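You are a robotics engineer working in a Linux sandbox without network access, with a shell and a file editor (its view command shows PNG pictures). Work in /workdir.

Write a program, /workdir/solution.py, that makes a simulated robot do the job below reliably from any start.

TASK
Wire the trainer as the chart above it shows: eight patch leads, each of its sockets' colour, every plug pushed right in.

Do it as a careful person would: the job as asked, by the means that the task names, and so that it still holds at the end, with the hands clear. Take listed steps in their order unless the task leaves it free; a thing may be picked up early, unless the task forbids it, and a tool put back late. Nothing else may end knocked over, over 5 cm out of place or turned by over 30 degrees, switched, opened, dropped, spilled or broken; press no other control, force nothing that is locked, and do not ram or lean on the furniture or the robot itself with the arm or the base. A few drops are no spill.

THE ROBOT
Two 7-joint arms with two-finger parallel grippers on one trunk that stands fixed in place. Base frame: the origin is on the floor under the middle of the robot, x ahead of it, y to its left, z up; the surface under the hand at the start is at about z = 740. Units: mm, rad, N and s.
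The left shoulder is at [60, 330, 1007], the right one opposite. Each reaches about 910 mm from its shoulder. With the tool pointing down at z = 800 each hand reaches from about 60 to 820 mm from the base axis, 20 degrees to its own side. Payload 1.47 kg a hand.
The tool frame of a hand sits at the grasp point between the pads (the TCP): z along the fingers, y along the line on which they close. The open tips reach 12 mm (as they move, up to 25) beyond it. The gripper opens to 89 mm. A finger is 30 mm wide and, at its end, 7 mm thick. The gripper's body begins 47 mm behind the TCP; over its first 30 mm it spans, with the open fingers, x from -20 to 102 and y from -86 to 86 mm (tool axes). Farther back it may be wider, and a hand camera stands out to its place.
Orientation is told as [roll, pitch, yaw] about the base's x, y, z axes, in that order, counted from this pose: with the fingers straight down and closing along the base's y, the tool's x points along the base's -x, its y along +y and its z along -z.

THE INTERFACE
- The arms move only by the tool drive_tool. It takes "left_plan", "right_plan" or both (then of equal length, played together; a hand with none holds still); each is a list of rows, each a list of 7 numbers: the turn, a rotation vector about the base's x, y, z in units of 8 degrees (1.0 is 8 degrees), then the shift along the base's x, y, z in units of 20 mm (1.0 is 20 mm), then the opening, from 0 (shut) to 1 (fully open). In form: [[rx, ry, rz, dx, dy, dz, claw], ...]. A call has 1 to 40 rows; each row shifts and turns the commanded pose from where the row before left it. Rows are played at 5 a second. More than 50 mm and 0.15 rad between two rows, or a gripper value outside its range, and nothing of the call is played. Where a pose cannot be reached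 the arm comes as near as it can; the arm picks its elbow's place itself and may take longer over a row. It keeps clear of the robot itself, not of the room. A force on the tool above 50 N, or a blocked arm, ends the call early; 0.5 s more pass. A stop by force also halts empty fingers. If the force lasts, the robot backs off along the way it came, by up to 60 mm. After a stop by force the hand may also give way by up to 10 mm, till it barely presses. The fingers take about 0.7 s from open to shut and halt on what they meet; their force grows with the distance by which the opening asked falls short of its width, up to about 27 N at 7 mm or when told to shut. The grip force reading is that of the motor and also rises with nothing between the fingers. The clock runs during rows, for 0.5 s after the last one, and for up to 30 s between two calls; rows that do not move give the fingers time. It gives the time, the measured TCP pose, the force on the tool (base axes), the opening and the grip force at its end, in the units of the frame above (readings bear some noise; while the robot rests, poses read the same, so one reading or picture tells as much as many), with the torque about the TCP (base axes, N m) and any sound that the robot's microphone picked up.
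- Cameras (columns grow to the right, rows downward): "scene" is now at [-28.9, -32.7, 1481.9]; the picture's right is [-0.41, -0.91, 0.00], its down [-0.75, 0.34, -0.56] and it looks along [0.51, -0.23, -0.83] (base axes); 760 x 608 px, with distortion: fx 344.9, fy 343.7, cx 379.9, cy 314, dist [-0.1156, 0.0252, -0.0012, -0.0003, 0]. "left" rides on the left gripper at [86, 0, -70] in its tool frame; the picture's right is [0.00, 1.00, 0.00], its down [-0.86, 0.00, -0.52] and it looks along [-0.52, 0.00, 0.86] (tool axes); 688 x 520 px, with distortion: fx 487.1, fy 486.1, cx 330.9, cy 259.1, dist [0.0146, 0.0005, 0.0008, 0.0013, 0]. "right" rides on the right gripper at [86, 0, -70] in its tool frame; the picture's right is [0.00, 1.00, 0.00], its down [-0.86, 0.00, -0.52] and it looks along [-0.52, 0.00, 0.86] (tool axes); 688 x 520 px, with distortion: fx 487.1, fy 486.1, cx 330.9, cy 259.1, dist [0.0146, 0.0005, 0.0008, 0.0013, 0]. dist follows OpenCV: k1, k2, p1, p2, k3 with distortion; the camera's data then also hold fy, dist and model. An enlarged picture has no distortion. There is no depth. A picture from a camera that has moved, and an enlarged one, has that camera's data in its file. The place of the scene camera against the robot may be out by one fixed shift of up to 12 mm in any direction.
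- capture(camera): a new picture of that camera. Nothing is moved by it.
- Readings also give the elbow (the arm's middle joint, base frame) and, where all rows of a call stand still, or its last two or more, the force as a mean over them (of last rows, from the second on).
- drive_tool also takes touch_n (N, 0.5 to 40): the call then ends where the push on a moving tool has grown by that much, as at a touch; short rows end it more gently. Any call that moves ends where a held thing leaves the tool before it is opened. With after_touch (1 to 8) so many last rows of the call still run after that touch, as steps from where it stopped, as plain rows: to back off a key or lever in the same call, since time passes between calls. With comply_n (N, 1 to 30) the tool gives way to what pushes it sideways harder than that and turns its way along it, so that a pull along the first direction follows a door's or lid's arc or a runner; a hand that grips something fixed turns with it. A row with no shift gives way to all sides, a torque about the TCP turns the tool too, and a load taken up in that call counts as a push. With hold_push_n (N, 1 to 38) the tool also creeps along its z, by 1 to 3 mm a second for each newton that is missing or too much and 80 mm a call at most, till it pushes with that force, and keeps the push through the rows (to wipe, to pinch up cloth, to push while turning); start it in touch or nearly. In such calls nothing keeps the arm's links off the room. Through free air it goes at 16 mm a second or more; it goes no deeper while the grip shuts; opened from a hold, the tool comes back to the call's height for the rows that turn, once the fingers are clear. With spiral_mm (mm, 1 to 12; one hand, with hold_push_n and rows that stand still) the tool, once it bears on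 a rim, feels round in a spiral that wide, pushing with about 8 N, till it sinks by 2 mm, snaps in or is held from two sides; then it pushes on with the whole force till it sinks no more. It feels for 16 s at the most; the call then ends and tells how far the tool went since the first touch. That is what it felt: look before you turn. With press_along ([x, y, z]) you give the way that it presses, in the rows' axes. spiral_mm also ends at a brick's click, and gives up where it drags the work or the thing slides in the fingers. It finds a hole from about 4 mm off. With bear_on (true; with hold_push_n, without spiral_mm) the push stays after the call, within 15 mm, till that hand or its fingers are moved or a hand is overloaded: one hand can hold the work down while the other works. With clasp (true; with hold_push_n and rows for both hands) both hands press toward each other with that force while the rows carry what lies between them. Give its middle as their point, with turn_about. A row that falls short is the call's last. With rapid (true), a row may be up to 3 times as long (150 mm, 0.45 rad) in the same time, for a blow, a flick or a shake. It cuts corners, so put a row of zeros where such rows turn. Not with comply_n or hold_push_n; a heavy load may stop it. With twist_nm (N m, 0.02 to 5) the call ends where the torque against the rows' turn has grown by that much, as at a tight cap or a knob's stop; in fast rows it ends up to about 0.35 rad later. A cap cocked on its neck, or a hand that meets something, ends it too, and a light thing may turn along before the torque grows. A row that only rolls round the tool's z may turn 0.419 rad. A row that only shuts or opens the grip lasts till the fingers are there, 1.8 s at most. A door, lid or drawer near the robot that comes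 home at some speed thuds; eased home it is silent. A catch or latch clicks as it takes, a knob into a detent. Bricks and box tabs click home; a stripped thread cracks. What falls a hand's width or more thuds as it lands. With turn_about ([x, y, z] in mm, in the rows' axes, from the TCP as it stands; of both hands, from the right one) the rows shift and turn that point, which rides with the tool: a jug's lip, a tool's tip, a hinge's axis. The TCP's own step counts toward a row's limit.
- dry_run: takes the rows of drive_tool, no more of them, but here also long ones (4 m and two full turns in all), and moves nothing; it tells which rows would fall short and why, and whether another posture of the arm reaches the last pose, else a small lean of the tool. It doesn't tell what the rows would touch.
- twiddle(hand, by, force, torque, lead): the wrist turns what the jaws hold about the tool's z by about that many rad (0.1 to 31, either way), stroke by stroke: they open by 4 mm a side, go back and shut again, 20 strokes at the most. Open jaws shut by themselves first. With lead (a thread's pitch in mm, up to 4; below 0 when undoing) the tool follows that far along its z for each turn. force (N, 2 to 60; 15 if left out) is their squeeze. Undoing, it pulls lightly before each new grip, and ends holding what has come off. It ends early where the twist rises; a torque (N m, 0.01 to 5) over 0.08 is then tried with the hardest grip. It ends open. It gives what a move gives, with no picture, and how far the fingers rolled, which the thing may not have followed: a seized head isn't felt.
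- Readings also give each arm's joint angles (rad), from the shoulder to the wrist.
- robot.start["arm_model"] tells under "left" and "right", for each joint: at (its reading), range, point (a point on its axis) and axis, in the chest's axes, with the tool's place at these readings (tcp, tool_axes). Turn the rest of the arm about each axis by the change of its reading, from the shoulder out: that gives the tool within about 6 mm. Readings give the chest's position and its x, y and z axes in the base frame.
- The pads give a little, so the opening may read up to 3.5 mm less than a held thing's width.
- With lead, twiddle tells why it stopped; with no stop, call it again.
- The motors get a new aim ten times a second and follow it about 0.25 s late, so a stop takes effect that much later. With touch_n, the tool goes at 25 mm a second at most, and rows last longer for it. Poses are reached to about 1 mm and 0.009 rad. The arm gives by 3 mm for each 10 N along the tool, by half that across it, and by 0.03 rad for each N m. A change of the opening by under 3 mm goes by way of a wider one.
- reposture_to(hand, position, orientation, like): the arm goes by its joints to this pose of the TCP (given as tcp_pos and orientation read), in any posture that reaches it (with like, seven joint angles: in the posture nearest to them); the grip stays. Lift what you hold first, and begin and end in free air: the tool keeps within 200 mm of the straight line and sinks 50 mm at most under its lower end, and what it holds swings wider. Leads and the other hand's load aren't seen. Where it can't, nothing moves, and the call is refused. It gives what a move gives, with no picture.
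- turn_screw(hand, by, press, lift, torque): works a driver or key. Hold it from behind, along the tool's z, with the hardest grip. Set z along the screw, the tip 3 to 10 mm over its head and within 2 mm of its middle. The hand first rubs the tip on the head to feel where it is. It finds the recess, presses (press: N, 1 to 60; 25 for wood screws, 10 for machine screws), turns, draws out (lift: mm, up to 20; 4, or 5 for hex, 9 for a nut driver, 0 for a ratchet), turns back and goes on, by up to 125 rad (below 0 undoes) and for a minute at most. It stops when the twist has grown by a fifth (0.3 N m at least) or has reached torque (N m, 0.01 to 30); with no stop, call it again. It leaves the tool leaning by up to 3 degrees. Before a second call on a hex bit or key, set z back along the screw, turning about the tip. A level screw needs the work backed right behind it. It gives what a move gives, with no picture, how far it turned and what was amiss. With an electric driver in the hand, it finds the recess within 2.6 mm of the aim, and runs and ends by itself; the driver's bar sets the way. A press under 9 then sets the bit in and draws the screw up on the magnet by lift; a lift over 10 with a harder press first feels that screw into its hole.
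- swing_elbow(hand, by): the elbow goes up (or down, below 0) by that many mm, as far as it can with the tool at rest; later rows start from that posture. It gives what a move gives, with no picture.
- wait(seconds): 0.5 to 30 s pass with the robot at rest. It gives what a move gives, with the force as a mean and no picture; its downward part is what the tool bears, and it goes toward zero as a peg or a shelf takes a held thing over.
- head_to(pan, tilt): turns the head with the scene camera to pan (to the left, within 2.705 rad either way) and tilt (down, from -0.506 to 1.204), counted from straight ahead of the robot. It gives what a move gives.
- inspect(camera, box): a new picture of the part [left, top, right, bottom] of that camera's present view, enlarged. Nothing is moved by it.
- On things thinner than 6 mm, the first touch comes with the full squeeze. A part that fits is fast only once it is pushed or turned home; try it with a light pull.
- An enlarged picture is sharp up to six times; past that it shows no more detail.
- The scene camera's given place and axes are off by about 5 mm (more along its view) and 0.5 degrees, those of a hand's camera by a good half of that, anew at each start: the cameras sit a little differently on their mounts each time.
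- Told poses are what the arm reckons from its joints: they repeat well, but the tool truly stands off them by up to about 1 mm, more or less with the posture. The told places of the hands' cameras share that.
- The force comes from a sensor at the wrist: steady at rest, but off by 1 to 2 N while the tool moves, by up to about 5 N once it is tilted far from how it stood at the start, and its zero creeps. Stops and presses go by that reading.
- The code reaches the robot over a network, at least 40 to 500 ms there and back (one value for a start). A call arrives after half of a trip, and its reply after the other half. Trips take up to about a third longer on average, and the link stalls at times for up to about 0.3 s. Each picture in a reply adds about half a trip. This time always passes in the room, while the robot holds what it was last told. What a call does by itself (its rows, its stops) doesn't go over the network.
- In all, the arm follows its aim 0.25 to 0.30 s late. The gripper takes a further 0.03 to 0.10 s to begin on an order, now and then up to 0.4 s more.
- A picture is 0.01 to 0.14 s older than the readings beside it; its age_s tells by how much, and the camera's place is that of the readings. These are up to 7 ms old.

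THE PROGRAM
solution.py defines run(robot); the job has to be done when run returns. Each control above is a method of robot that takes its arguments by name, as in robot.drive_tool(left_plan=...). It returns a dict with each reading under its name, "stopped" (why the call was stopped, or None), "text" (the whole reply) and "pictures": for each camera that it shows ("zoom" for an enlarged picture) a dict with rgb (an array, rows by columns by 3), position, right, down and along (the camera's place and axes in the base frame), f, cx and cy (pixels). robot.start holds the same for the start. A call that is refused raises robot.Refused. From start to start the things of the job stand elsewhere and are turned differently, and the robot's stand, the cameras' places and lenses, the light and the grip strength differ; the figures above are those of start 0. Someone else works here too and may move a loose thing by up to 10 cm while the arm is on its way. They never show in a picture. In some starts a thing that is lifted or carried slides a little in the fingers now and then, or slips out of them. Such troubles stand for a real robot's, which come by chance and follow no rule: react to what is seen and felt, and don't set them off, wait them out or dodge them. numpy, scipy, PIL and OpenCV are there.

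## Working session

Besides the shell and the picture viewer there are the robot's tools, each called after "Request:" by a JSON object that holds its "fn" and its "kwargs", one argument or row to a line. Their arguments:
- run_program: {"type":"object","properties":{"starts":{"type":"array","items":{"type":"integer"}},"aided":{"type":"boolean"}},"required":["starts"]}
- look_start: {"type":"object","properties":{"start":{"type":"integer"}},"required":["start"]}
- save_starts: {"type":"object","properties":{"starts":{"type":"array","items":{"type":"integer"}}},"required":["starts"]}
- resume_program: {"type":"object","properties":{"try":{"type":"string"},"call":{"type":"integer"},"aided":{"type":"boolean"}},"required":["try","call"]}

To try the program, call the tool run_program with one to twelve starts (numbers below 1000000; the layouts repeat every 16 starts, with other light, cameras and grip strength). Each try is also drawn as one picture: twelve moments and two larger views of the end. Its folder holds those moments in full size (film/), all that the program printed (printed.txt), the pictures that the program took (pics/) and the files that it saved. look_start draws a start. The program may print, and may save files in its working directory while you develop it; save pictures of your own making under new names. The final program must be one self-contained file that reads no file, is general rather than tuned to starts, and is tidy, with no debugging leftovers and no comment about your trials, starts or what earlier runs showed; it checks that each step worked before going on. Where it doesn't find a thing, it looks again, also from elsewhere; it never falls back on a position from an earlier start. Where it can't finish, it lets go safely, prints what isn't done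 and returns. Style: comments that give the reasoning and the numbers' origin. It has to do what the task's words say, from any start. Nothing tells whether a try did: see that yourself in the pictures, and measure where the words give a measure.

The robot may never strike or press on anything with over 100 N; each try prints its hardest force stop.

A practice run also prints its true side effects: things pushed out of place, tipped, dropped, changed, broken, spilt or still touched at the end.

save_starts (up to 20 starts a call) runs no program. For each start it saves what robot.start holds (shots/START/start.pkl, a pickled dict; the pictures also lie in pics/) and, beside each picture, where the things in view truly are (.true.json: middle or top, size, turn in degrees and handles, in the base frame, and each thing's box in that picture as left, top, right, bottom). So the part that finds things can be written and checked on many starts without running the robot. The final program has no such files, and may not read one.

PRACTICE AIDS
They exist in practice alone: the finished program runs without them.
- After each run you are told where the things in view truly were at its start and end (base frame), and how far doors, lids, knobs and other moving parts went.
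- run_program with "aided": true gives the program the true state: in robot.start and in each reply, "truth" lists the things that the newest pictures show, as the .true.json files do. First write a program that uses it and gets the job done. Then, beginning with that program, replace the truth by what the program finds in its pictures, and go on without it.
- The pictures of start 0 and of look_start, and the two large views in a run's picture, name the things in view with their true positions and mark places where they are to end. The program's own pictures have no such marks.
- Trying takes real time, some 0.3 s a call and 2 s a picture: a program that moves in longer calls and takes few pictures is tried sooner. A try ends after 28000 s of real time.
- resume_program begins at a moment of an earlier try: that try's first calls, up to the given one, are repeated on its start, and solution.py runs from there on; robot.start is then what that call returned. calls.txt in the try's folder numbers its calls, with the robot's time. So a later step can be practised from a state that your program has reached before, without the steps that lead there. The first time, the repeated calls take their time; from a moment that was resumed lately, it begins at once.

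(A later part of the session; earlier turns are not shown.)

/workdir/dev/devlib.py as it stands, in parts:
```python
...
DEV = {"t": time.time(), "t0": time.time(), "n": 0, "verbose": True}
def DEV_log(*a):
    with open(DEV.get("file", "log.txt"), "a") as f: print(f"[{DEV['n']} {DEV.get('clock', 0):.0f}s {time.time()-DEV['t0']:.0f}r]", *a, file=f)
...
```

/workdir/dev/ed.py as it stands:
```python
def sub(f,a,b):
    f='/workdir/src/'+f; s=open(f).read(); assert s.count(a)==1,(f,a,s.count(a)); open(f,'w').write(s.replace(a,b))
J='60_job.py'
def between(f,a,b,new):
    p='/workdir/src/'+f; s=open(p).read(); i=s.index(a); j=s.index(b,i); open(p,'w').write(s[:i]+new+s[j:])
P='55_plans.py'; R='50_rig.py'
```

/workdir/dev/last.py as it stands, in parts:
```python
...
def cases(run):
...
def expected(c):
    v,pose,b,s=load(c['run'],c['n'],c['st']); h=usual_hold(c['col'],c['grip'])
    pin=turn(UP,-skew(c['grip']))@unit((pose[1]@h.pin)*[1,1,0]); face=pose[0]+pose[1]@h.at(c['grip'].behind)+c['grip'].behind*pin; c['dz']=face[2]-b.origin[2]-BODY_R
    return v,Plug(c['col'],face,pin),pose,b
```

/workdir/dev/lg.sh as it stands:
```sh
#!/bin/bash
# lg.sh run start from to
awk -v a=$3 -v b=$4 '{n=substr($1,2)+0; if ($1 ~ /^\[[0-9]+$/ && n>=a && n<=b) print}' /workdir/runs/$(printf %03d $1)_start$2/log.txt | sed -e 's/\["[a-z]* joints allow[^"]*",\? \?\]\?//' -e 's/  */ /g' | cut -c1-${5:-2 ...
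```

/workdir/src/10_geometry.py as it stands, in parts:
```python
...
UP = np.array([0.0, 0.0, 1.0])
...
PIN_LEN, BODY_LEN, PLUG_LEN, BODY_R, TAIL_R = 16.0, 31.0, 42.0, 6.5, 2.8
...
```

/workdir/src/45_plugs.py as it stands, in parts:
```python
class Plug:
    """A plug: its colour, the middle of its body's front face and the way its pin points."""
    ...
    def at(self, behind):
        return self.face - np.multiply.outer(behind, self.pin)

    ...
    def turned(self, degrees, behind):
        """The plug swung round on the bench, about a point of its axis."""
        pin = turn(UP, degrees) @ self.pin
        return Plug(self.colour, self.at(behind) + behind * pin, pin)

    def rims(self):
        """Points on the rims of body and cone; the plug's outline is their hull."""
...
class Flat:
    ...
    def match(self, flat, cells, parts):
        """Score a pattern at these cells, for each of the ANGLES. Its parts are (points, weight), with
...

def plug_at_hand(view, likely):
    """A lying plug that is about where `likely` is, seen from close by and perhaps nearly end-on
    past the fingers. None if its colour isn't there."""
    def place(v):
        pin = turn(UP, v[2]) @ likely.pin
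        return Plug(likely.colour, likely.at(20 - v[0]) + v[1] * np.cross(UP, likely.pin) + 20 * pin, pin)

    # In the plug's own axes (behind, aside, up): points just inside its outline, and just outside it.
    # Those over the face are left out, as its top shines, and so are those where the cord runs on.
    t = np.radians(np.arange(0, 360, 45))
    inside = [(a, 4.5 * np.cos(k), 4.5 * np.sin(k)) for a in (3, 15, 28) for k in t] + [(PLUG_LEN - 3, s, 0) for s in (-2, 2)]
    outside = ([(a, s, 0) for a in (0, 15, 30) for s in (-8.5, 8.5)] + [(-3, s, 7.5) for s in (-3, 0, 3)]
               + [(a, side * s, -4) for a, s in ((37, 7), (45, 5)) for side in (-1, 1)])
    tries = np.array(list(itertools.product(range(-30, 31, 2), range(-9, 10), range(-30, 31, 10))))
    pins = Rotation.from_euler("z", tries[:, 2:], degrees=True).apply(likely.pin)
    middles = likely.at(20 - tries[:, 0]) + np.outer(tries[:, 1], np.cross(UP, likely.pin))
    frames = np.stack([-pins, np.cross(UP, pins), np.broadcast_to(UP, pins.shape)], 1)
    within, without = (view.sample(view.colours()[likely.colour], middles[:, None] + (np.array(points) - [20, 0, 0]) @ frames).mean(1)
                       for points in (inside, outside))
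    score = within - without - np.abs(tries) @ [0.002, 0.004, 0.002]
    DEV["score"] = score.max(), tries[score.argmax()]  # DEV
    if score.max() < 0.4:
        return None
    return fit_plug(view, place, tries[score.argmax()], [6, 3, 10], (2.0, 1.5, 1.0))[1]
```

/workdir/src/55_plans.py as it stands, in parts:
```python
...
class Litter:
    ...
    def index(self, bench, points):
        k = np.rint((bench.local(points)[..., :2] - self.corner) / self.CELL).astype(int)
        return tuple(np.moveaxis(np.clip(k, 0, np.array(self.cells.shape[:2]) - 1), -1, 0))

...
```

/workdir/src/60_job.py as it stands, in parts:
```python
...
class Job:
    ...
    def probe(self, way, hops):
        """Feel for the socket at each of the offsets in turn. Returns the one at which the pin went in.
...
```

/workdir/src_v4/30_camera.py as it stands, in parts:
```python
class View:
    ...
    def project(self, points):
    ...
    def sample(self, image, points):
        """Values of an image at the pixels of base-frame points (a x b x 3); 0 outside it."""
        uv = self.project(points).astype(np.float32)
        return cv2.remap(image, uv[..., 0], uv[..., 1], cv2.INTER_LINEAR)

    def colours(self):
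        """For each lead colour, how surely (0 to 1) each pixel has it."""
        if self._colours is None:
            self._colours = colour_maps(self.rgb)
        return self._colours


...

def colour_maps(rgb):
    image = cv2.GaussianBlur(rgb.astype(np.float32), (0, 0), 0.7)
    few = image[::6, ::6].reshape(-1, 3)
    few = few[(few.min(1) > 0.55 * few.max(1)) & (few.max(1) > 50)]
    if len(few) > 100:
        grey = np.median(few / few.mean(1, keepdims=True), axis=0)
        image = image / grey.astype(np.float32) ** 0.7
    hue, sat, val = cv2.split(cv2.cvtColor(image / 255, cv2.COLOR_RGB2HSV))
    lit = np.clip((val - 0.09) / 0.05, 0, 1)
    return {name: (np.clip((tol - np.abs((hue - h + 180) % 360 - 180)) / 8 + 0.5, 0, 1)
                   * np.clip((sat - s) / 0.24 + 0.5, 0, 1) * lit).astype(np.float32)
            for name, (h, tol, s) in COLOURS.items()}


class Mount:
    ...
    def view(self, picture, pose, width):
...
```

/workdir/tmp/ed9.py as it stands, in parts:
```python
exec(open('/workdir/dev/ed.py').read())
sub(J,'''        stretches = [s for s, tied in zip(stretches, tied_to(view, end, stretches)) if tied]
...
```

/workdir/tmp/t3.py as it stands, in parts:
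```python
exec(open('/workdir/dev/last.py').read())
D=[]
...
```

View /workdir/tmp/a.png

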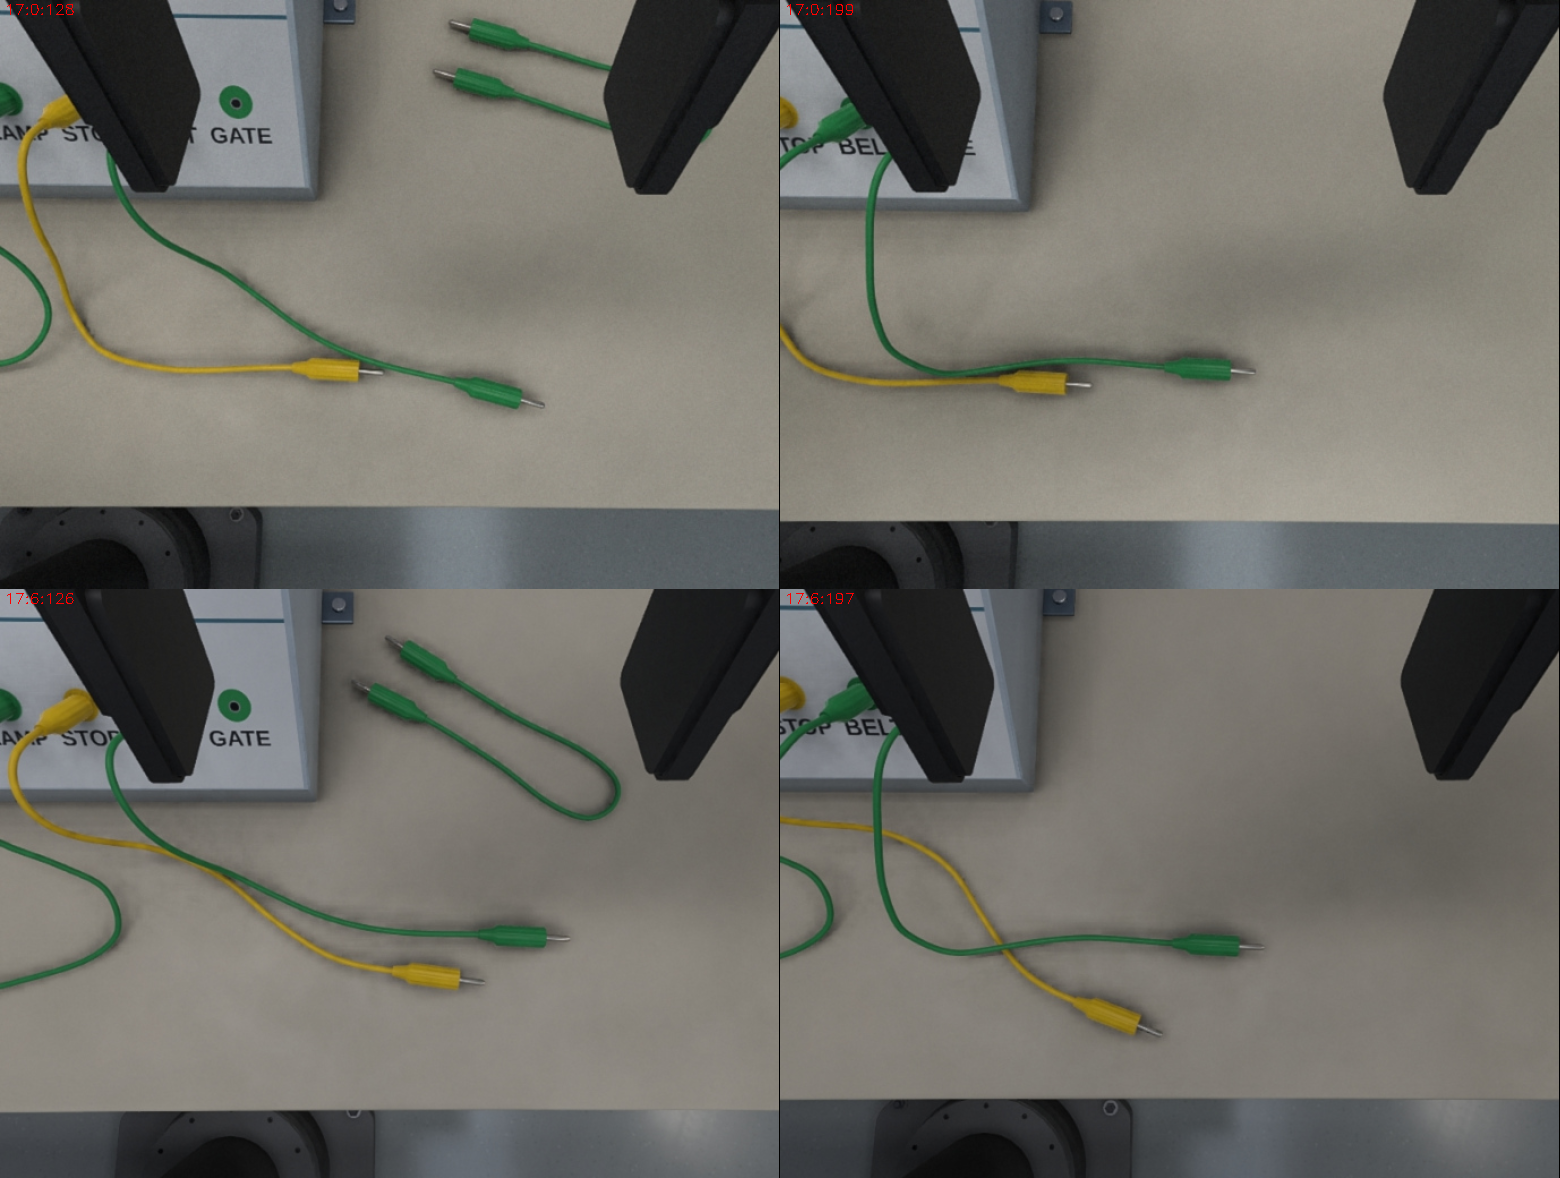

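```bash
cd /workdir; cat > tmp/t8.py <<'EOF'
exec(open('/workdir/dev/last.py').read())
C={}; ims=[]
for a in sys.argv[1:]:
    r,s,n=map(int,a.split(':'))
    if r not in C: C[r]={(c['st'],c['n']):c for c in cases(r)}
    c=C[r][s,n]; v,p,pose,b=expected(c); p.face+=1.7*UP
    u=v.project(p.at(20)).astype(int)
    row=[]
    for im in (np.clip(v.rgb[...,::-1]*1.6,0,255).astype(np.uint8),np.dstack([(v.colours()[c['col']]*255).astype(np.uint8)]*3)):
        im=im.copy(); cv2.polylines(im,[cv2.convexHull(v.project(p.rims()).astype(np.int32))],True,(255,0,255),1)
        im=np.pad(im,((150,150),(150,150),(0,0)))[u[1]+150-110:u[1]+150+70,u[0]+150-75:u[0]+150+75][::-1,::-1]
        row.append(cv2.resize(im,None,fx=1.3,fy=1.3))
    im=np.hstack(row); cv2.putText(im,a,(3,12),0,0.45,(0,0,255),1); ims.append(im)
cv2.imwrite('/workdir/tmp/a.png',np.vstack([np.hstack(ims[i:i+4]) for i in range(0,len(ims),4)]))
EOF
python tmp/t8.py 17:11:146 17:2:157 17:11:270 17:0:421 17:6:143 17:8:239 17:0:145 17:6:356 17:8:349 17:2:293 17:0:265 17:11:27
```

```text
(no output)
```

View /workdir/tmp/a.png

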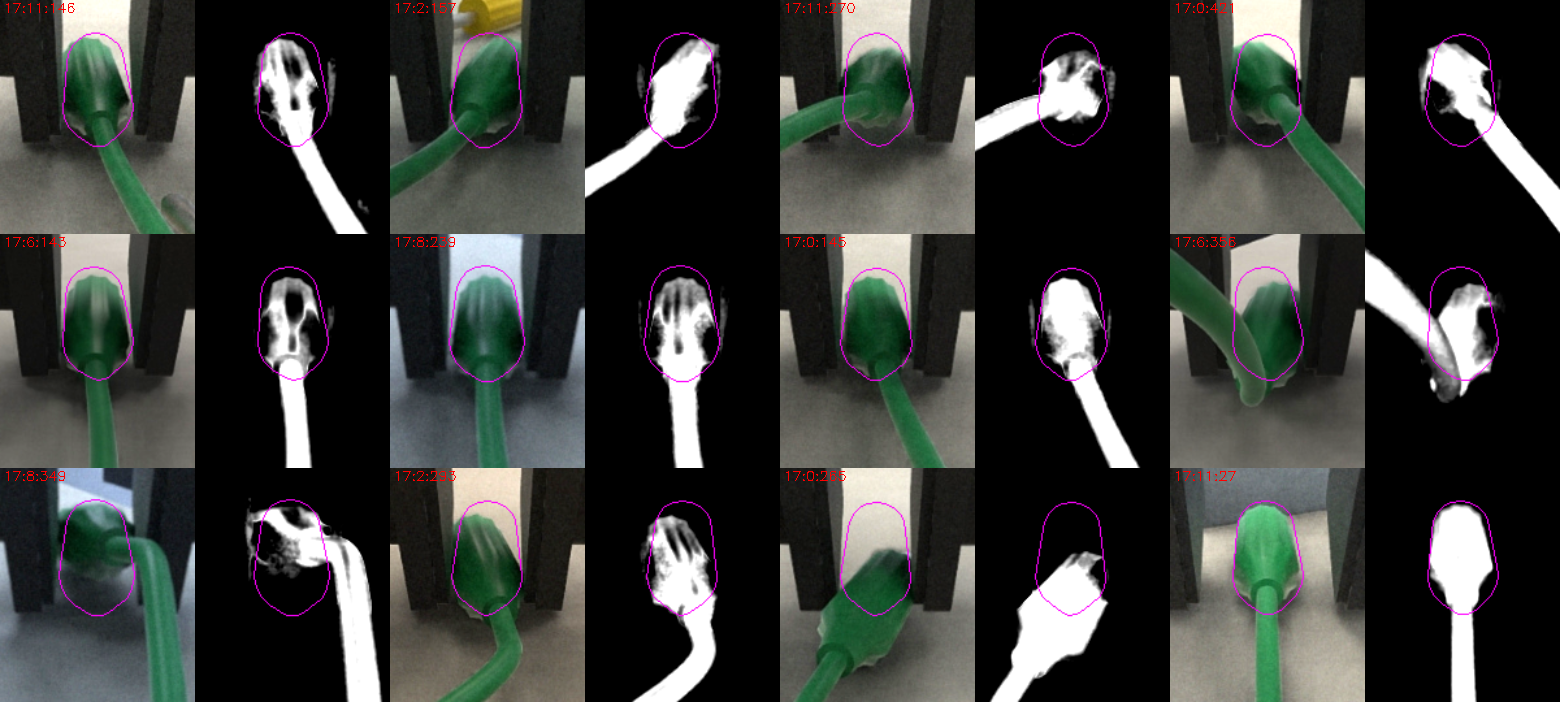

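```bash
cd /workdir; python - <<'EOF'
exec(open('/workdir/dev/ed.py').read())
sub('30_camera.py','def colour_maps(rgb):','def colour_maps(rgb, dark=0.09):')
sub('30_camera.py','lit = np.clip((val - 0.09) / 0.05, 0, 1)','lit = np.clip((val - dark) / 0.05, 0, 1)')
s=open('src/45_plugs.py').read(); s=s[:s.index('def plug_at_hand')]+'''def plug_at_hand(view, likely):
    """A lying plug that is between the fingers or near them, about where `likely` is. None if it can't be
    made out. It is seen from behind and in their shadow, so its edges are poor; instead each way it may lie
    is scored by the colour at points just inside its outline, less that at points just outside."""
    def ring(behind, radius, angles):
        return [(behind - 20, radius * np.sin(a), radius * np.cos(a)) for a in np.radians(angles)]

    inside = ring(5, 4, (-60, 0, 60)) + ring(15, 5, (-90, 90)) + ring(29, 5.2, (-110, -90, 90, 110)) + ring(36, 3.2, (-120, -90, 90, 120))
    outside = ring(0, 8, (-60, 0, 60)) + ring(15, 8, (-90, 90)) + ring(31, 7.2, (-140, -120, 120, 140)) + ring(38, 5, (-130, -110, 110, 130))
    tries = np.array(list(itertools.product(range(-40, 31, 2), range(-10, 11), range(-24, 25, 6))))      # ahead, aside, degrees
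    across, chance = np.cross(UP, likely.pin), colour_maps(view.rgb, 0.02)[likely.colour]
    pins = Rotation.from_euler("z", tries[:, 2:], degrees=True).apply(likely.pin)
    middles = likely.at(20 - tries[:, 0]) + tries[:, 1:2] * across
    frames = np.stack([-pins, np.cross(UP, pins), np.broadcast_to(UP, pins.shape)], 1)
    within, without = (view.sample(chance, middles[:, None] + np.array(points) @ frames).mean(1) for points in (inside, outside))
    score = within - without - np.abs(tries) @ [0.002, 0.004, 0.002]
    ahead, aside, degrees = np.average(tries, 0, np.exp((score - score.max()) / 0.02))
    DEV["score"] = score.max(), (ahead, aside, degrees)  # DEV
    DEV_log("at hand %.1f %.1f %.0f score %.2f" % (ahead, aside, degrees, score.max()))  # DEV
    found = Plug(likely.colour, likely.at(-ahead) + aside * across, likely.pin).turned(degrees, 20)
    return found if score.max() > 0.55 else None


'''
open('src/45_plugs.py','w').write(s)
s=open('dev/last.py').read().replace("c['dz']=face[2]-b.origin[2]-BODY_R","c['dz']=face[2]-b.origin[2]-BODY_R; face[2]+=np.clip(c['dz']+1.4,-2,2.5)-c['dz']"); open('dev/last.py','w').write(s)
EOF
cat > tmp/t1.py <<'EOF'
exec(open('/workdir/dev/last.py').read())
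DEV['file']='/dev/null'
R=[]
for run in map(int,sys.argv[1:]):
  for c in cases(run):
    if c['grip'].twist: continue
    v,p,pose,b=expected(c); plug_at_hand(v,p); c['x']=np.array([*DEV['score'][1],DEV['score'][0]]); c['grip']=tuple(c['grip']); R.append(c)
pickle.dump(R,open('tmp/last.pkl','wb'))
for kind,sl in (('B',60),('T',60),('T',90),('C',60)):
    O=np.array([c['x'] for c in R if c['kind']==kind and c['grip'][0]==sl])
    print(kind,sl,len(O),'axial',np.percentile(O[:,0],[2,10,50,90,98]),'lat',np.percentile(O[:,1],[2,50,98]),'yaw',np.percentile(O[:,2],[2,50,98]),'score',np.percentile(O[:,3],[0,10,50]))
for c in sorted(R,key=lambda c:c['x'][0]):
    if (c['kind']=='C' and c['x'][0]>-14) or c['kind']!='C' and (abs(c['x'][0]-1)>5 or c['x'][3]<0.6 or abs(c['x'][2])>8): print(f"{c['run']}:{c['st']}:{c['n']}",c['kind'],c['x'].round(1),c['w'],c.get('det'),' '.join(c['res'][-2:])[:30])
EOF
python tmp/t1.py 16 17
```

```text
B 60 141 axial [-2.23  0.01  2.48  4.78  7.32] lat [-0.97  0.    1.  ] yaw [-0. -0.  0.] score [0.85 0.95 0.98]
T 60 113 axial [-5.8  -0.6   2.4   7.36 12.16] lat [-5.    0.    4.15] yaw [-11.95   0.    11.7 ] score [0.47 0.68 0.89]
T 90 54 axial [-1.89 -0.06  0.35  2.1   2.45] lat [-1.  0.  1.] yaw [-0.    0.    0.11] score [0.7  0.9  0.97]
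C 60 46 axial [-36.87 -24.73 -11.13   5.63   9.49] lat [-2.01  0.02  1.38] yaw [-13.    -0.06  11.31] score [0.39 0.62 0.74]
16:23:288 T [-19.4  -0.6  -3.    0.5] 2.9 None !the fingers didn't close on t
17:3:200 C [-13.8  -0.8   6.7   0.8] 12.1 14.4 F19.6 !the green plug slipped 
17:11:218 C [-12.1  -1.  -12.    0.7] 12.7 7.73 F20.0 !the green plug didn't s
17:1:144 C [-11.9   1.   -0.    0.8] 12.1 14.86 F23.4 !the green plug didn't s
17:0:335 C [-10.4  -0.8 -12.    0.7] 12.4 11.37 F21.1 !the green plug didn't s
17:15:281 C [-10.   -0.1 -11.9   0.7] 12.2 14.85 F21.0 !the green plug didn't s
17:12:246 C [-9.9 -0.1 -6.3  0.7] 12.0 8.67 F12.6 !the green plug slipped 
17:8:441 C [-9.3  0.1  6.6  0.9] 12.1 14.78 F21.8 !the green plug didn't s
16:17:416 T [-7.9 -3.   1.8  0.7] 12.6 None F22.1 !the yellow plug didn't 
17:6:310 C [-7.6  0.9 11.6  0.7] 12.0 11.81 F20.2 !the green plug didn't s
17:8:285 C [ -7.4  -1.  -11.9   0.7] 12.1 8.55 F22.0 !the green plug didn't s
17:14:225 C [-7.1  1.   0.   0.9] 12.2 18.68 F20.4 !the green plug didn't s
16:26:219 T [-6.5 -1.  10.5  0.7] 12.0 None p8.0/-2.7 T16.9
17:2:293 C [-6.1  0.1  6.3  0.8] 12.5 14.76 T20.7 T15.6
17:6:260 C [-4.6  0.4 11.3  0.7] 12.0 18.74 T22.3 T16.8
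17:1:376 C [-4.6 -0.9 -6.   0.9] 12.1 13.88 p8.7/-3.0 T20.0
16:16:485 B [-4.6 -0.  -0.   1. ] 12.1 None p8.0/-2.6 T17.0
16:21:350 T [ -3.5   4.9 -11.8   0.5] 0.0 None !the fingers didn't close on t
17:6:356 C [ -2.4  -2.  -11.9   0.7] 12.5 17.83 T21.5 T16.9
16:25:205 T [-0.7 -0.9 21.   0.7] 12.3 None p2.2/2.3 !the pin didn't go in
17:14:154 C [ -0.1  -0.2 -12.    0.8] 12.2 10.45 p8.4/-2.5 T17.2
17:6:143 C [ 0.7 -0.  -0.1  0.8] 12.0 12.54 p8.3/-2.5 T17.3
16:25:192 T [ 0.8 -6.4 10.8  0.5] 0.0 None !the fingers didn't close on t
17:0:145 C [ 1.  -0.   5.9  0.8] 12.1 10.68 p8.9/-3.1 T16.4
17:5:189 C [ 1.2 -0.   0.   0.9] 12.0 11.93 p8.0/-2.3 T16.5
17:8:239 C [ 1.7 -0.  -0.   0.8] 12.1 12.31 p7.2/-4.4 T17.8
16:21:337 T [ 2.3  6.4 -7.8  0.5] 0.0 None !the fingers didn't close on t
17:2:343 C [3.  0.2 0.  0.9] 12.0 10.42 p8.9/-0.8 T15.0
16:29:365 T [  4.   -0.7 -17.    0.7] 2.3 None !the fingers didn't close on t
16:30:401 T [  4.7   0.9 -12.    0.8] 11.8 None !the right arm was stopped: st
17:11:270 C [5.3 0.1 0.5 0.6] 12.5 17.4 T21.4 T16.6
17:2:157 C [ 6.  -0.1 -8.4  0.7] 13.2 9.89 p8.2/-5.4 T14.5
17:0:421 C [6.  1.2 2.9 0.5] 12.1 11.12 p9.2/-4.7 T15.6
17:8:339 T [ 6.  -0.   0.   0.9] 12.8 None 
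16:23:376 T [  6.    0.8 -23.9   0.6] 2.3 None !the fingers didn't close on t
17:11:146 C [6.  0.9 5.6 0.8] 12.0 6.41 p6.4/-0.2 T12.7
16:28:725 B [ 6.1 -0.  -0.   0.9] 12.1 None p7.8/-2.9 T17.5
16:19:23 B [ 6.6  0.  -0.   1. ] 12.2 None F7.7 T13.7
17:11:27 B [ 6.7  0.  -0.   1. ] 12.0 7.26 p7.0/0.1 T13.6
17:12:177 T [ 6.7  0.  -0.   0.9] 12.0 8.47 p7.6/-4.7 T14.0
16:18:257 B [ 7.  1. -0.  1.] 12.0 None !the right hand was stopped: s
16:18:275 B [ 7.2 -0.1  0.   0.9] 12.0 None !the left hand fell short of i
16:19:287 T [ 7.5 -1.  -0.   0.8] 12.2 None p7.2/-5.1 T14.3
16:30:231 T [ 7.7 -2.8 10.2  0.6] 0.0 None !the fingers didn't close on t
16:18:89 B [7.8 0.9 0.  0.9] 12.0 None F16.2 T20.2
16:19:204 T [8.1 0.  0.  0.9] 12.2 None p7.1/-4.9 T13.7
17:4:148 C [ 8.7 -0.  -0.   0.9] 12.0 6.58 p6.5/-0.0 T12.4
16:23:362 T [  8.8   2.9 -11.4   0.7] 0.0 None !the fingers didn't close on t
17:15:206 T [ 8.9  1.  -4.6  0.7] 12.2 14.31 p8.4/-3.5 T19.9
16:18:295 B [9.3 0.  0.  0.8] 12.0 None T20.5 T17.9
16:18:242 B [9.7 2.  0.  0.9] 13.1 None !the right hand was stopped: s
16:30:194 T [ 9.7 -3.2 12.   0.8] 2.2 None !the fingers didn't close on t
16:25:412 T [ 9.9  3.2 -5.1  0.5] 0.0 None !the fingers didn't close on t
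16:19:119 T [10.  -0.   0.   0.8] 12.2 None p5.1/-0.1 T11.5
16:30:212 T [10.9 -7.1  5.6  0.6] 0.0 None !the fingers didn't close on t
16:30:418 T [12.6  4.4 -6.9  0.5] 0.0 None !the fingers didn't close on t
16:30:275 T [12.8 -5.  12.   0.7] 2.2 None !the fingers didn't close on t
17:8:349 C [16.4  0.2  1.3  0.7] 12.1 None p-0.8/-1.3 !the pin didn't go 
16:30:262 T [26.2 -2.4  9.8  0.7] 2.2 None !the fingers didn't close on t
```

```bash
cd /workdir; f(){ echo "-- $1 $2"; dev/lg.sh 17 $1 $2 $3 | grep -E "stage|probe|push|SETB" | sed -E -e 's/^\[([0-9]+) [0-9]+s [0-9]+r\]/\1/' -e 's/stage (True|False) \[[^]]*\]/\1/' | cut -c1-100; }; f 6 321 328; f 8 301 311; f 8 449 460; f 11 230 241; f 12 256 270; f 14 233 241; f 14 280 292; f 3 208 221; f 4 233 247; f 15 330 378
```

```text
-- 6 321
321 probe (0, 0) from [-8.78 0.2 -0.85] to [ 8.86 -0.35 1.14] F [-2.69 -1.18 2.33]
322 False [11.81 0.05 0.58] F [-5.45 0.78 3.6 ]
323 False [14.48 0.17 0.67] F [-9.76 0.82 3.15]
324 False [15.73 0.24 -0.06] F [-17.4 1.37 3.87]
325 False [19.11 0.43 -0.12] F [-20.15 0.81 3.03]
326 False [20.6 0.44 0.06] F [-27.58 1.45 1.66]
327 push False [20.22 0.91 -0.25] F [-4.31 1.28 1.79]
328 SETBACK the green plug didn't snap into socket 7
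-- 8 301
301 probe (-1.8, 0) from [-0.35 -1.95 -0.19] to [ 6.99 -3.78 0.91] F [-3.82 -1.2 0.29]
302 False [ 6.63 -1.65 0.17] F [-1.56 -1.23 1.11]
303 False [ 8.55 -1.73 0.09] F [-6.29 -0.87 -0.09]
304 False [11.66 -1.21 0.07] F [-7.35 -0.55 -0.71]
305 False [12.66 -1.16 0.75] F [-14.92 0.65 -2.68]
306 False [14.71 -1.3 1.66] F [-18.53 1.7 -2.36]
307 False [15.13 -1.66 1.29] F [-17.82 2.55 -1.33]
308 False [18.43 -1.95 0.8 ] F [-17.96 1.63 -1.21]
309 False [21.96 -1.87 0.69] F [-19.37 2.15 -1.23]
310 push False [22.04 -1.03 0.33] F [-1.34 0.46 -0.06]
311 SETBACK the green plug didn't snap into socket 7
-- 8 449
449 probe (0, 0) from [-9.16 -0.23 -0.6 ] to [ 8.42 -0.68 -0.51] F [-3.11 -0.65 0.3 ]
450 False [12.5 -2.79 0.22] F [-1.63 -1.89 -0.44]
451 False [12.52 -2.63 0.23] F [-1.56 -3.51 -0.47]
452 False [12.5 -1.82 0.2 ] F [-2.12 -4.55 1.04]
453 False [12.62 -0.23 0.28] F [-2.47 -4.5 1.25]
454 False [14.78 -0.05 0.14] F [-5.37 -4.26 2.53]
455 False [17.09 -0.09 0.17] F [-9.83 -4.09 3.96]
456 False [18.21 0.07 -0.15] F [-15.98 -3.6 6.15]
457 False [19.33 -0.07 -0.47] F [-21.85 -3.94 7.56]
458 False [21.77 0.05 -0.76] F [-28.21 -3.15 9.31]
459 push False [21.83 -0.01 -0.37] F [-3.04 -0.41 0.02]
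460 SETBACK the green plug didn't snap into socket 7
-- 11 230
230 probe (0, 0) from [-9.41 -0.16 0.47] to [ 7.53 -0.06 -0.19] F [-3.95 1.12 -1.61]
231 False [ 7.73 -0.17 -0.11] F [-6.78 1.01 -2.48]
232 False [ 8.18 -0.29 1.4 ] F [-13.07 2.35 -4.01]
233 False [ 8.76 -0.14 2.19] F [-19.15 2.96 -3.23]
234 False [8.65 0.26 1.84] F [-18.65 3.07 -2.08]
235 False [8.77 0.49 0.46] F [-16.96 2.96 -0.43]
236 False [10.93 1.14 1.11] F [-20.92 4.53 -1.11]
237 False [15.1 0.12 0.03] F [-20.85 4.19 -0.89]
238 False [18.99 1.37 -0.07] F [-20.98 5.89 -1.11]
239 False [20.36 1.66 0.14] F [-27.4 9.34 -3.45]
240 push False [20.03 1.41 0.16] F [-2.61 1.15 -0.39]
241 SETBACK the green plug didn't snap into socket 6
-- 12 256
256 probe (0, 0) from [-8.28 0.32 -0.68] to [8.36 0.35 0.18] F [-4.6 0.72 -0.97]
257 False [ 8.67 -0.55 0.66] F [-10.39 0.28 -3.3 ]
258 False [ 9.2 -1.87 0.97] F [-14.99 -1.02 -3.62]
259 False [ 9.2 -1.94 1.01] F [-15.7 -2.27 -3.23]
260 False [ 9.16 -1.99 0.73] F [-15.13 -4.68 -2.12]
261 False [ 9.19 -2.11 0.51] F [-14.5 -5.38 -0.75]
262 False [ 9.11 -1.29 0.22] F [-14.5 -6.24 -0.82]
263 False [9.85 1.76 0.79] F [-21.99 -4.26 -2.95]
264 False [9.99 1.82 0.49] F [-20.15 -2.85 -1.77]
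265 False [10.49 0.6 0.51] F [-20.72 -2.7 -2.17]
266 False [12.92 -2.3 0.46] F [-22.7 -4.51 -1.99]
267 push False [12.61 -1.96 0.43] F [-4.03 -1.82 -0.36]
270 SETBACK the green plug slipped out of the fingers
-- 14 233
233 probe (0, 0) from [-9.34 -0.48 0.22] to [9.36 0.27 0.69] F [-1.13 -1.61 -1.16]
234 False [13.18 -2.02 0.07] F [-2.12 -1.89 1.87]
235 False [13.2 -1.84 0. ] F [-2.47 -3.39 0.42]
236 False [13.05 -0.8 -0.13] F [-1.34 -3.51 0.35]
237 False [15.81 0.23 -0.01] F [-3.89 -3.94 1.26]
238 False [18.68 -0.05 -0.27] F [-8.06 -2.92 -2.25]
239 False [20.34 -0.18 0.01] F [-13.72 -3.11 -2.49]
240 push False [20.44 -0.08 -0.07] F [-3.82 0.57 -0.1 ]
241 SETBACK the green plug didn't snap into socket 6
-- 14 280
280 probe (0, 0) from [-8.85 0.18 0.32] to [ 9.92 -0.31 0.28] F [-1.13 -0.62 -1.55]
281 False [12.34 0.24 0.15] F [-6.79 0.39 -0.17]
282 False [12.93 -1.67 0.05] F [-13.36 -0.05 -0.05]
283 False [12.94 -1.77 0.09] F [-13.79 -1.46 -0.09]
284 False [12.93 -1.66 0.09] F [-12.37 -3.5 0.07]
285 False [12.99 -1.49 0.06] F [-12.16 -4.78 0.6 ]
286 False [13.72 0.41 0.25] F [-18.88 -4. -0.62]
287 False [17.32 0.28 0.29] F [-20.72 -3.13 -0.85]
288 False [19.92 0.1 0.02] F [-24.61 -2.36 -0.9 ]
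289 push False [19.69 0.26 -0.08] F [-3.89 1.14 -0.39]
292 SETBACK the green plug slipped out of the fingers
-- 3 208
208 probe (0, 0) from [-8.69 0.23 -0.27] to [10.14 0.22 -0.4 ] F [ 0.07 -1.67 -1.06]
209 False [14.17 -0.14 0.16] F [-3.75 0.26 -1.49]
210 False [14.4 -0.34 0.36] F [-8.55 1.25 -3.38]
211 False [14.58 -0.46 1.1 ] F [-15.55 2.02 -5.35]
212 False [15.95 0.85 2.22] F [-20.71 4.7 -6.01]
213 False [16.23 1. 1.87] F [-19.72 4.42 -4.4 ]
214 False [16.52 0.91 1.44] F [-18.73 4.45 -2.31]
215 False [16.5 0.82 1.17] F [-17.46 5.39 -1.44]
216 False [17.75 -0.08 1.33] F [-22.48 5.4 -1.74]
217 False [20.3 -0.75 0.69] F [-24.17 5.43 -1.57]
218 push False [19.63 -0.7 0.45] F [-3.18 -0.11 -1.15]
221 SETBACK the green plug slipped out of the fingers
-- 4 233
233 probe (0, 0) from [-8.6 0.26 -0.6 ] to [ 9.36 -0.35 0.18] F [-0.14 -0.25 -0.4 ]
234 False [13.73 -0.02 -0.62] F [-0.42 -0.28 0.17]
235 False [17.88 -0.62 0.04] F [-0.99 -0.12 -0.08]
236 False [18.09 -0.61 0.46] F [-8.06 -0.42 -3.25]
237 False [18.35 -0.62 0.89] F [-17.18 0.43 -6.76]
238 False [19.02 -2.16 1.28] F [-21.21 -1.03 -6.99]
239 False [19.12 -2.27 1.42] F [-21.71 -2.38 -6.08]
240 False [19.11 -2.35 1.34] F [-19.3 -4.94 -3.69]
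241 False [18.98 -2.23 1.17] F [-18.24 -6.02 -1.89]
242 False [18.97 -2.19 1.11] F [-16.97 -8.9 -0.06]
243 False [18.94 -0.55 0.75] F [-17.04 -8.63 0.95]
244 push False [18.73 0.34 0.63] F [-2.76 0.72 -0.72]
247 SETBACK the green plug slipped out of the fingers
-- 15 330
330 False [11.7 -1.81 0.74] F [-0.58 -4.24 2.78]
331 False [11.47 0.31 0.43] F [-0.72 -2.69 2.69]
332 False [14.08 0.62 0.63] F [-4.25 -2.33 1.59]
333 False [16.58 0.41 0.5 ] F [-6.51 -2.33 1. ]
334 False [17.23 0.23 0.64] F [-14. -0.3 -1.84]
335 False [18.42 0.18 0.82] F [-22.4 1.89 -4.94]
336 False [18.87 0.11 0.92] F [-27.85 3.05 -5.92]
337 push False [18.91 0.45 0.79] F [-3.75 0.28 -1.32]
341 False [15.43 -0.49 0.6 ] F [-9.68 1.8 -2.35]
342 False [16.97 -0.44 0.79] F [-13.14 2.62 -3.4 ]
343 False [17.94 -0.7 0.96] F [-20.92 3.4 -5.67]
344 False [18.11 -0.99 1.14] F [-27.28 3.68 -8.62]
345 push False [17.95 -0.78 0.99] F [-1.34 -0.12 0.6 ]
349 False [15.47 -0.49 0.43] F [-9.89 2.1 -3.5 ]
350 False [15.4 -0.67 0.94] F [-17.1 3.44 -5.32]
351 False [15.9 -1.19 1.32] F [-23.6 4.34 -7.89]
352 False [15.86 -1.21 1.31] F [-21.06 2.52 -4.27]
353 False [15.84 -1.21 1.17] F [-20.5 1.73 -3.35]
354 False [15.88 -1.16 1.04] F [-19.79 0.9 -2.18]
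355 False [15.87 -1.24 1.04] F [-24.88 0.62 -3.09]
356 push False [15.93 -0.99 0.73] F [-0.78 -1.3 1.69]
360 False [14.59 -0.24 0.66] F [-9.75 1.77 -4.15]
361 False [14.6 -0.74 0.79] F [-16.25 3.03 -5.32]
362 False [15.22 -1.21 1.25] F [-23.67 4.46 -7.33]
363 False [15.16 -1.18 1.18] F [-21.34 3.13 -4.64]
364 False [15.21 -1.13 1.09] F [-18.94 1.44 -3.07]
365 False [15.38 -1.4 0.91] F [-25.31 1.5 -3.9 ]
366 push False [14.73 -0.81 0.79] F [-1.14 -1.32 1.22]
370 False [14.52 -0.73 0.51] F [-9.11 1.64 -3.55]
371 False [15.07 -0.93 0.82] F [-15.12 1.49 -5.05]
372 False [15.3 -1.08 1.06] F [-22.47 3.19 -6.63]
373 False [15.65 -1.47 1.33] F [-28.2 2.68 -7.79]
374 push False [15.31 -1.09 0.81] F [-0.85 -1.34 1.05]
378 SETBACK the green plug didn't snap into socket 6
```

```bash
cd /workdir; cat > tmp/t9.py <<'EOF'
import re,glob,numpy as np
for d in sorted(glob.glob('runs/017_start*')):
    cur=None
    for l in open(d+'/log.txt'):
        m=re.match(r'\[(\d+) .*\] probe.*to \[ *([-\d.]+).*F \[ *([-\d.]+)',l)
        if m: cur=[(float(m[2]),-float(m[3]),0)]; n=m[1]
        m=re.search(r'stage (\w+) .*\] \[ *([-\d.]+).*F \[ *([-\d.]+)',l)
        if m and cur: cur.append((float(m[2]),-float(m[3]),m[1]=='True'))
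        if '] push' in l and cur:
            hard=next((c for c in cur if c[1]>12 and not c[2]),None)
            if hard: print(d[9:],n,'adv %.1f'%(hard[0]-cur[0][0]),' '.join('%.1f/%.0f%s'%(a,b,'*'*s) for a,b,s in cur))
            cur=None
EOF
python tmp/t9.py | sort -k4 -n | cut -c1-150; grep -h "] push" runs/017_start*/log.txt | wc -l
```

```text
start11 230 adv 0.6 7.5/4 7.7/7 8.2/13 8.8/19 8.7/19 8.8/17 10.9/21 15.1/21 19.0/21 20.4/27
start12 256 adv 0.8 8.4/5 8.7/10 9.2/15 9.2/16 9.2/15 9.2/14 9.1/14 9.8/22 10.0/20 10.5/21 12.9/23
start0 345 adv 1.5 10.0/-0 11.4/9 11.6/19 20.9/4
start2 216 adv 2.5 7.7/5 8.7/7 9.0/12 9.1/10 9.2/8 10.2/13 14.4/13* 14.5/20*
start11 39 adv 3.0 7.0/-0 7.3/6 8.5/11 10.0/14 13.6/16*
start14 280 adv 3.0 9.9/1 12.3/7 12.9/13 12.9/14 12.9/12 13.0/12 13.7/19 17.3/21 19.9/25
start5 101 adv 3.3 9.0/1 10.8/7 12.3/12 16.0/11* 16.7/18*
start6 226 adv 3.5 10.1/-0 13.4/5 13.7/14 14.4/20 14.7/18 15.1/19 23.0/8
start5 340 adv 3.9 9.3/-1 12.8/4 12.8/11 13.1/17 13.7/17 18.4/16 21.9/18
start3 208 adv 4.4 10.1/-0 14.2/4 14.4/9 14.6/16 15.9/21 16.2/20 16.5/19 16.5/17 17.8/22 20.3/24
start15 38 adv 5.0 8.6/4 8.7/-0 11.1/3 12.4/6 13.6/13 13.6/11 13.7/10 16.9/10* 17.4/17*
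start1 152 adv 5.2 9.9/0 14.4/0 14.9/8 15.1/16 20.1/12 20.1/9 19.9/10 20.1/9 23.0/3
start8 301 adv 5.7 7.0/4 6.6/2 8.6/6 11.7/7 12.7/15 14.7/19 15.1/18 18.4/18 22.0/19
start1 429 adv 5.9 9.7/1 14.3/-0 15.3/7 15.6/14 17.4/18 17.6/17 20.9/18
start8 120 adv 6.5 7.5/4 10.4/2 12.2/7 14.0/13 18.1/13* 19.3/18*
start6 321 adv 6.9 8.9/3 11.8/5 14.5/10 15.7/17 19.1/20 20.6/28
start15 214 adv 7.5 8.4/3 8.3/1 8.4/2 11.3/4 14.3/7 15.9/14 19.8/14*
start15 328 adv 8.7 8.6/2 11.6/3 11.7/1 11.5/1 14.1/4 16.6/7 17.2/14 18.4/22 18.9/28
start15 293 adv 8.8 9.8/1 12.9/3 14.8/8 18.2/9 18.6/15 20.9/17
start15 170 adv 9.0 9.9/0 14.2/0 18.0/2 18.4/8 18.9/13 18.9/12 19.0/11 19.5/10 19.4/11 20.0/17 22.6/20
start4 233 adv 9.0 9.4/0 13.7/0 17.9/1 18.1/8 18.4/17 19.0/21 19.1/22 19.1/19 19.0/18 19.0/17 18.9/17
start8 449 adv 9.8 8.4/3 12.5/2 12.5/2 12.5/2 12.6/2 14.8/5 17.1/10 18.2/16 19.3/22 21.8/28
start5 422 adv 10.3 9.4/-0 14.1/0 18.2/-0 19.3/8 19.7/16 22.1/21
start0 277 adv 10.9 9.6/0 14.0/0 18.3/0 20.2/5 20.4/15
start14 233 adv 11.0 9.4/1 13.2/2 13.2/2 13.1/1 15.8/4 18.7/8 20.3/14
104
```

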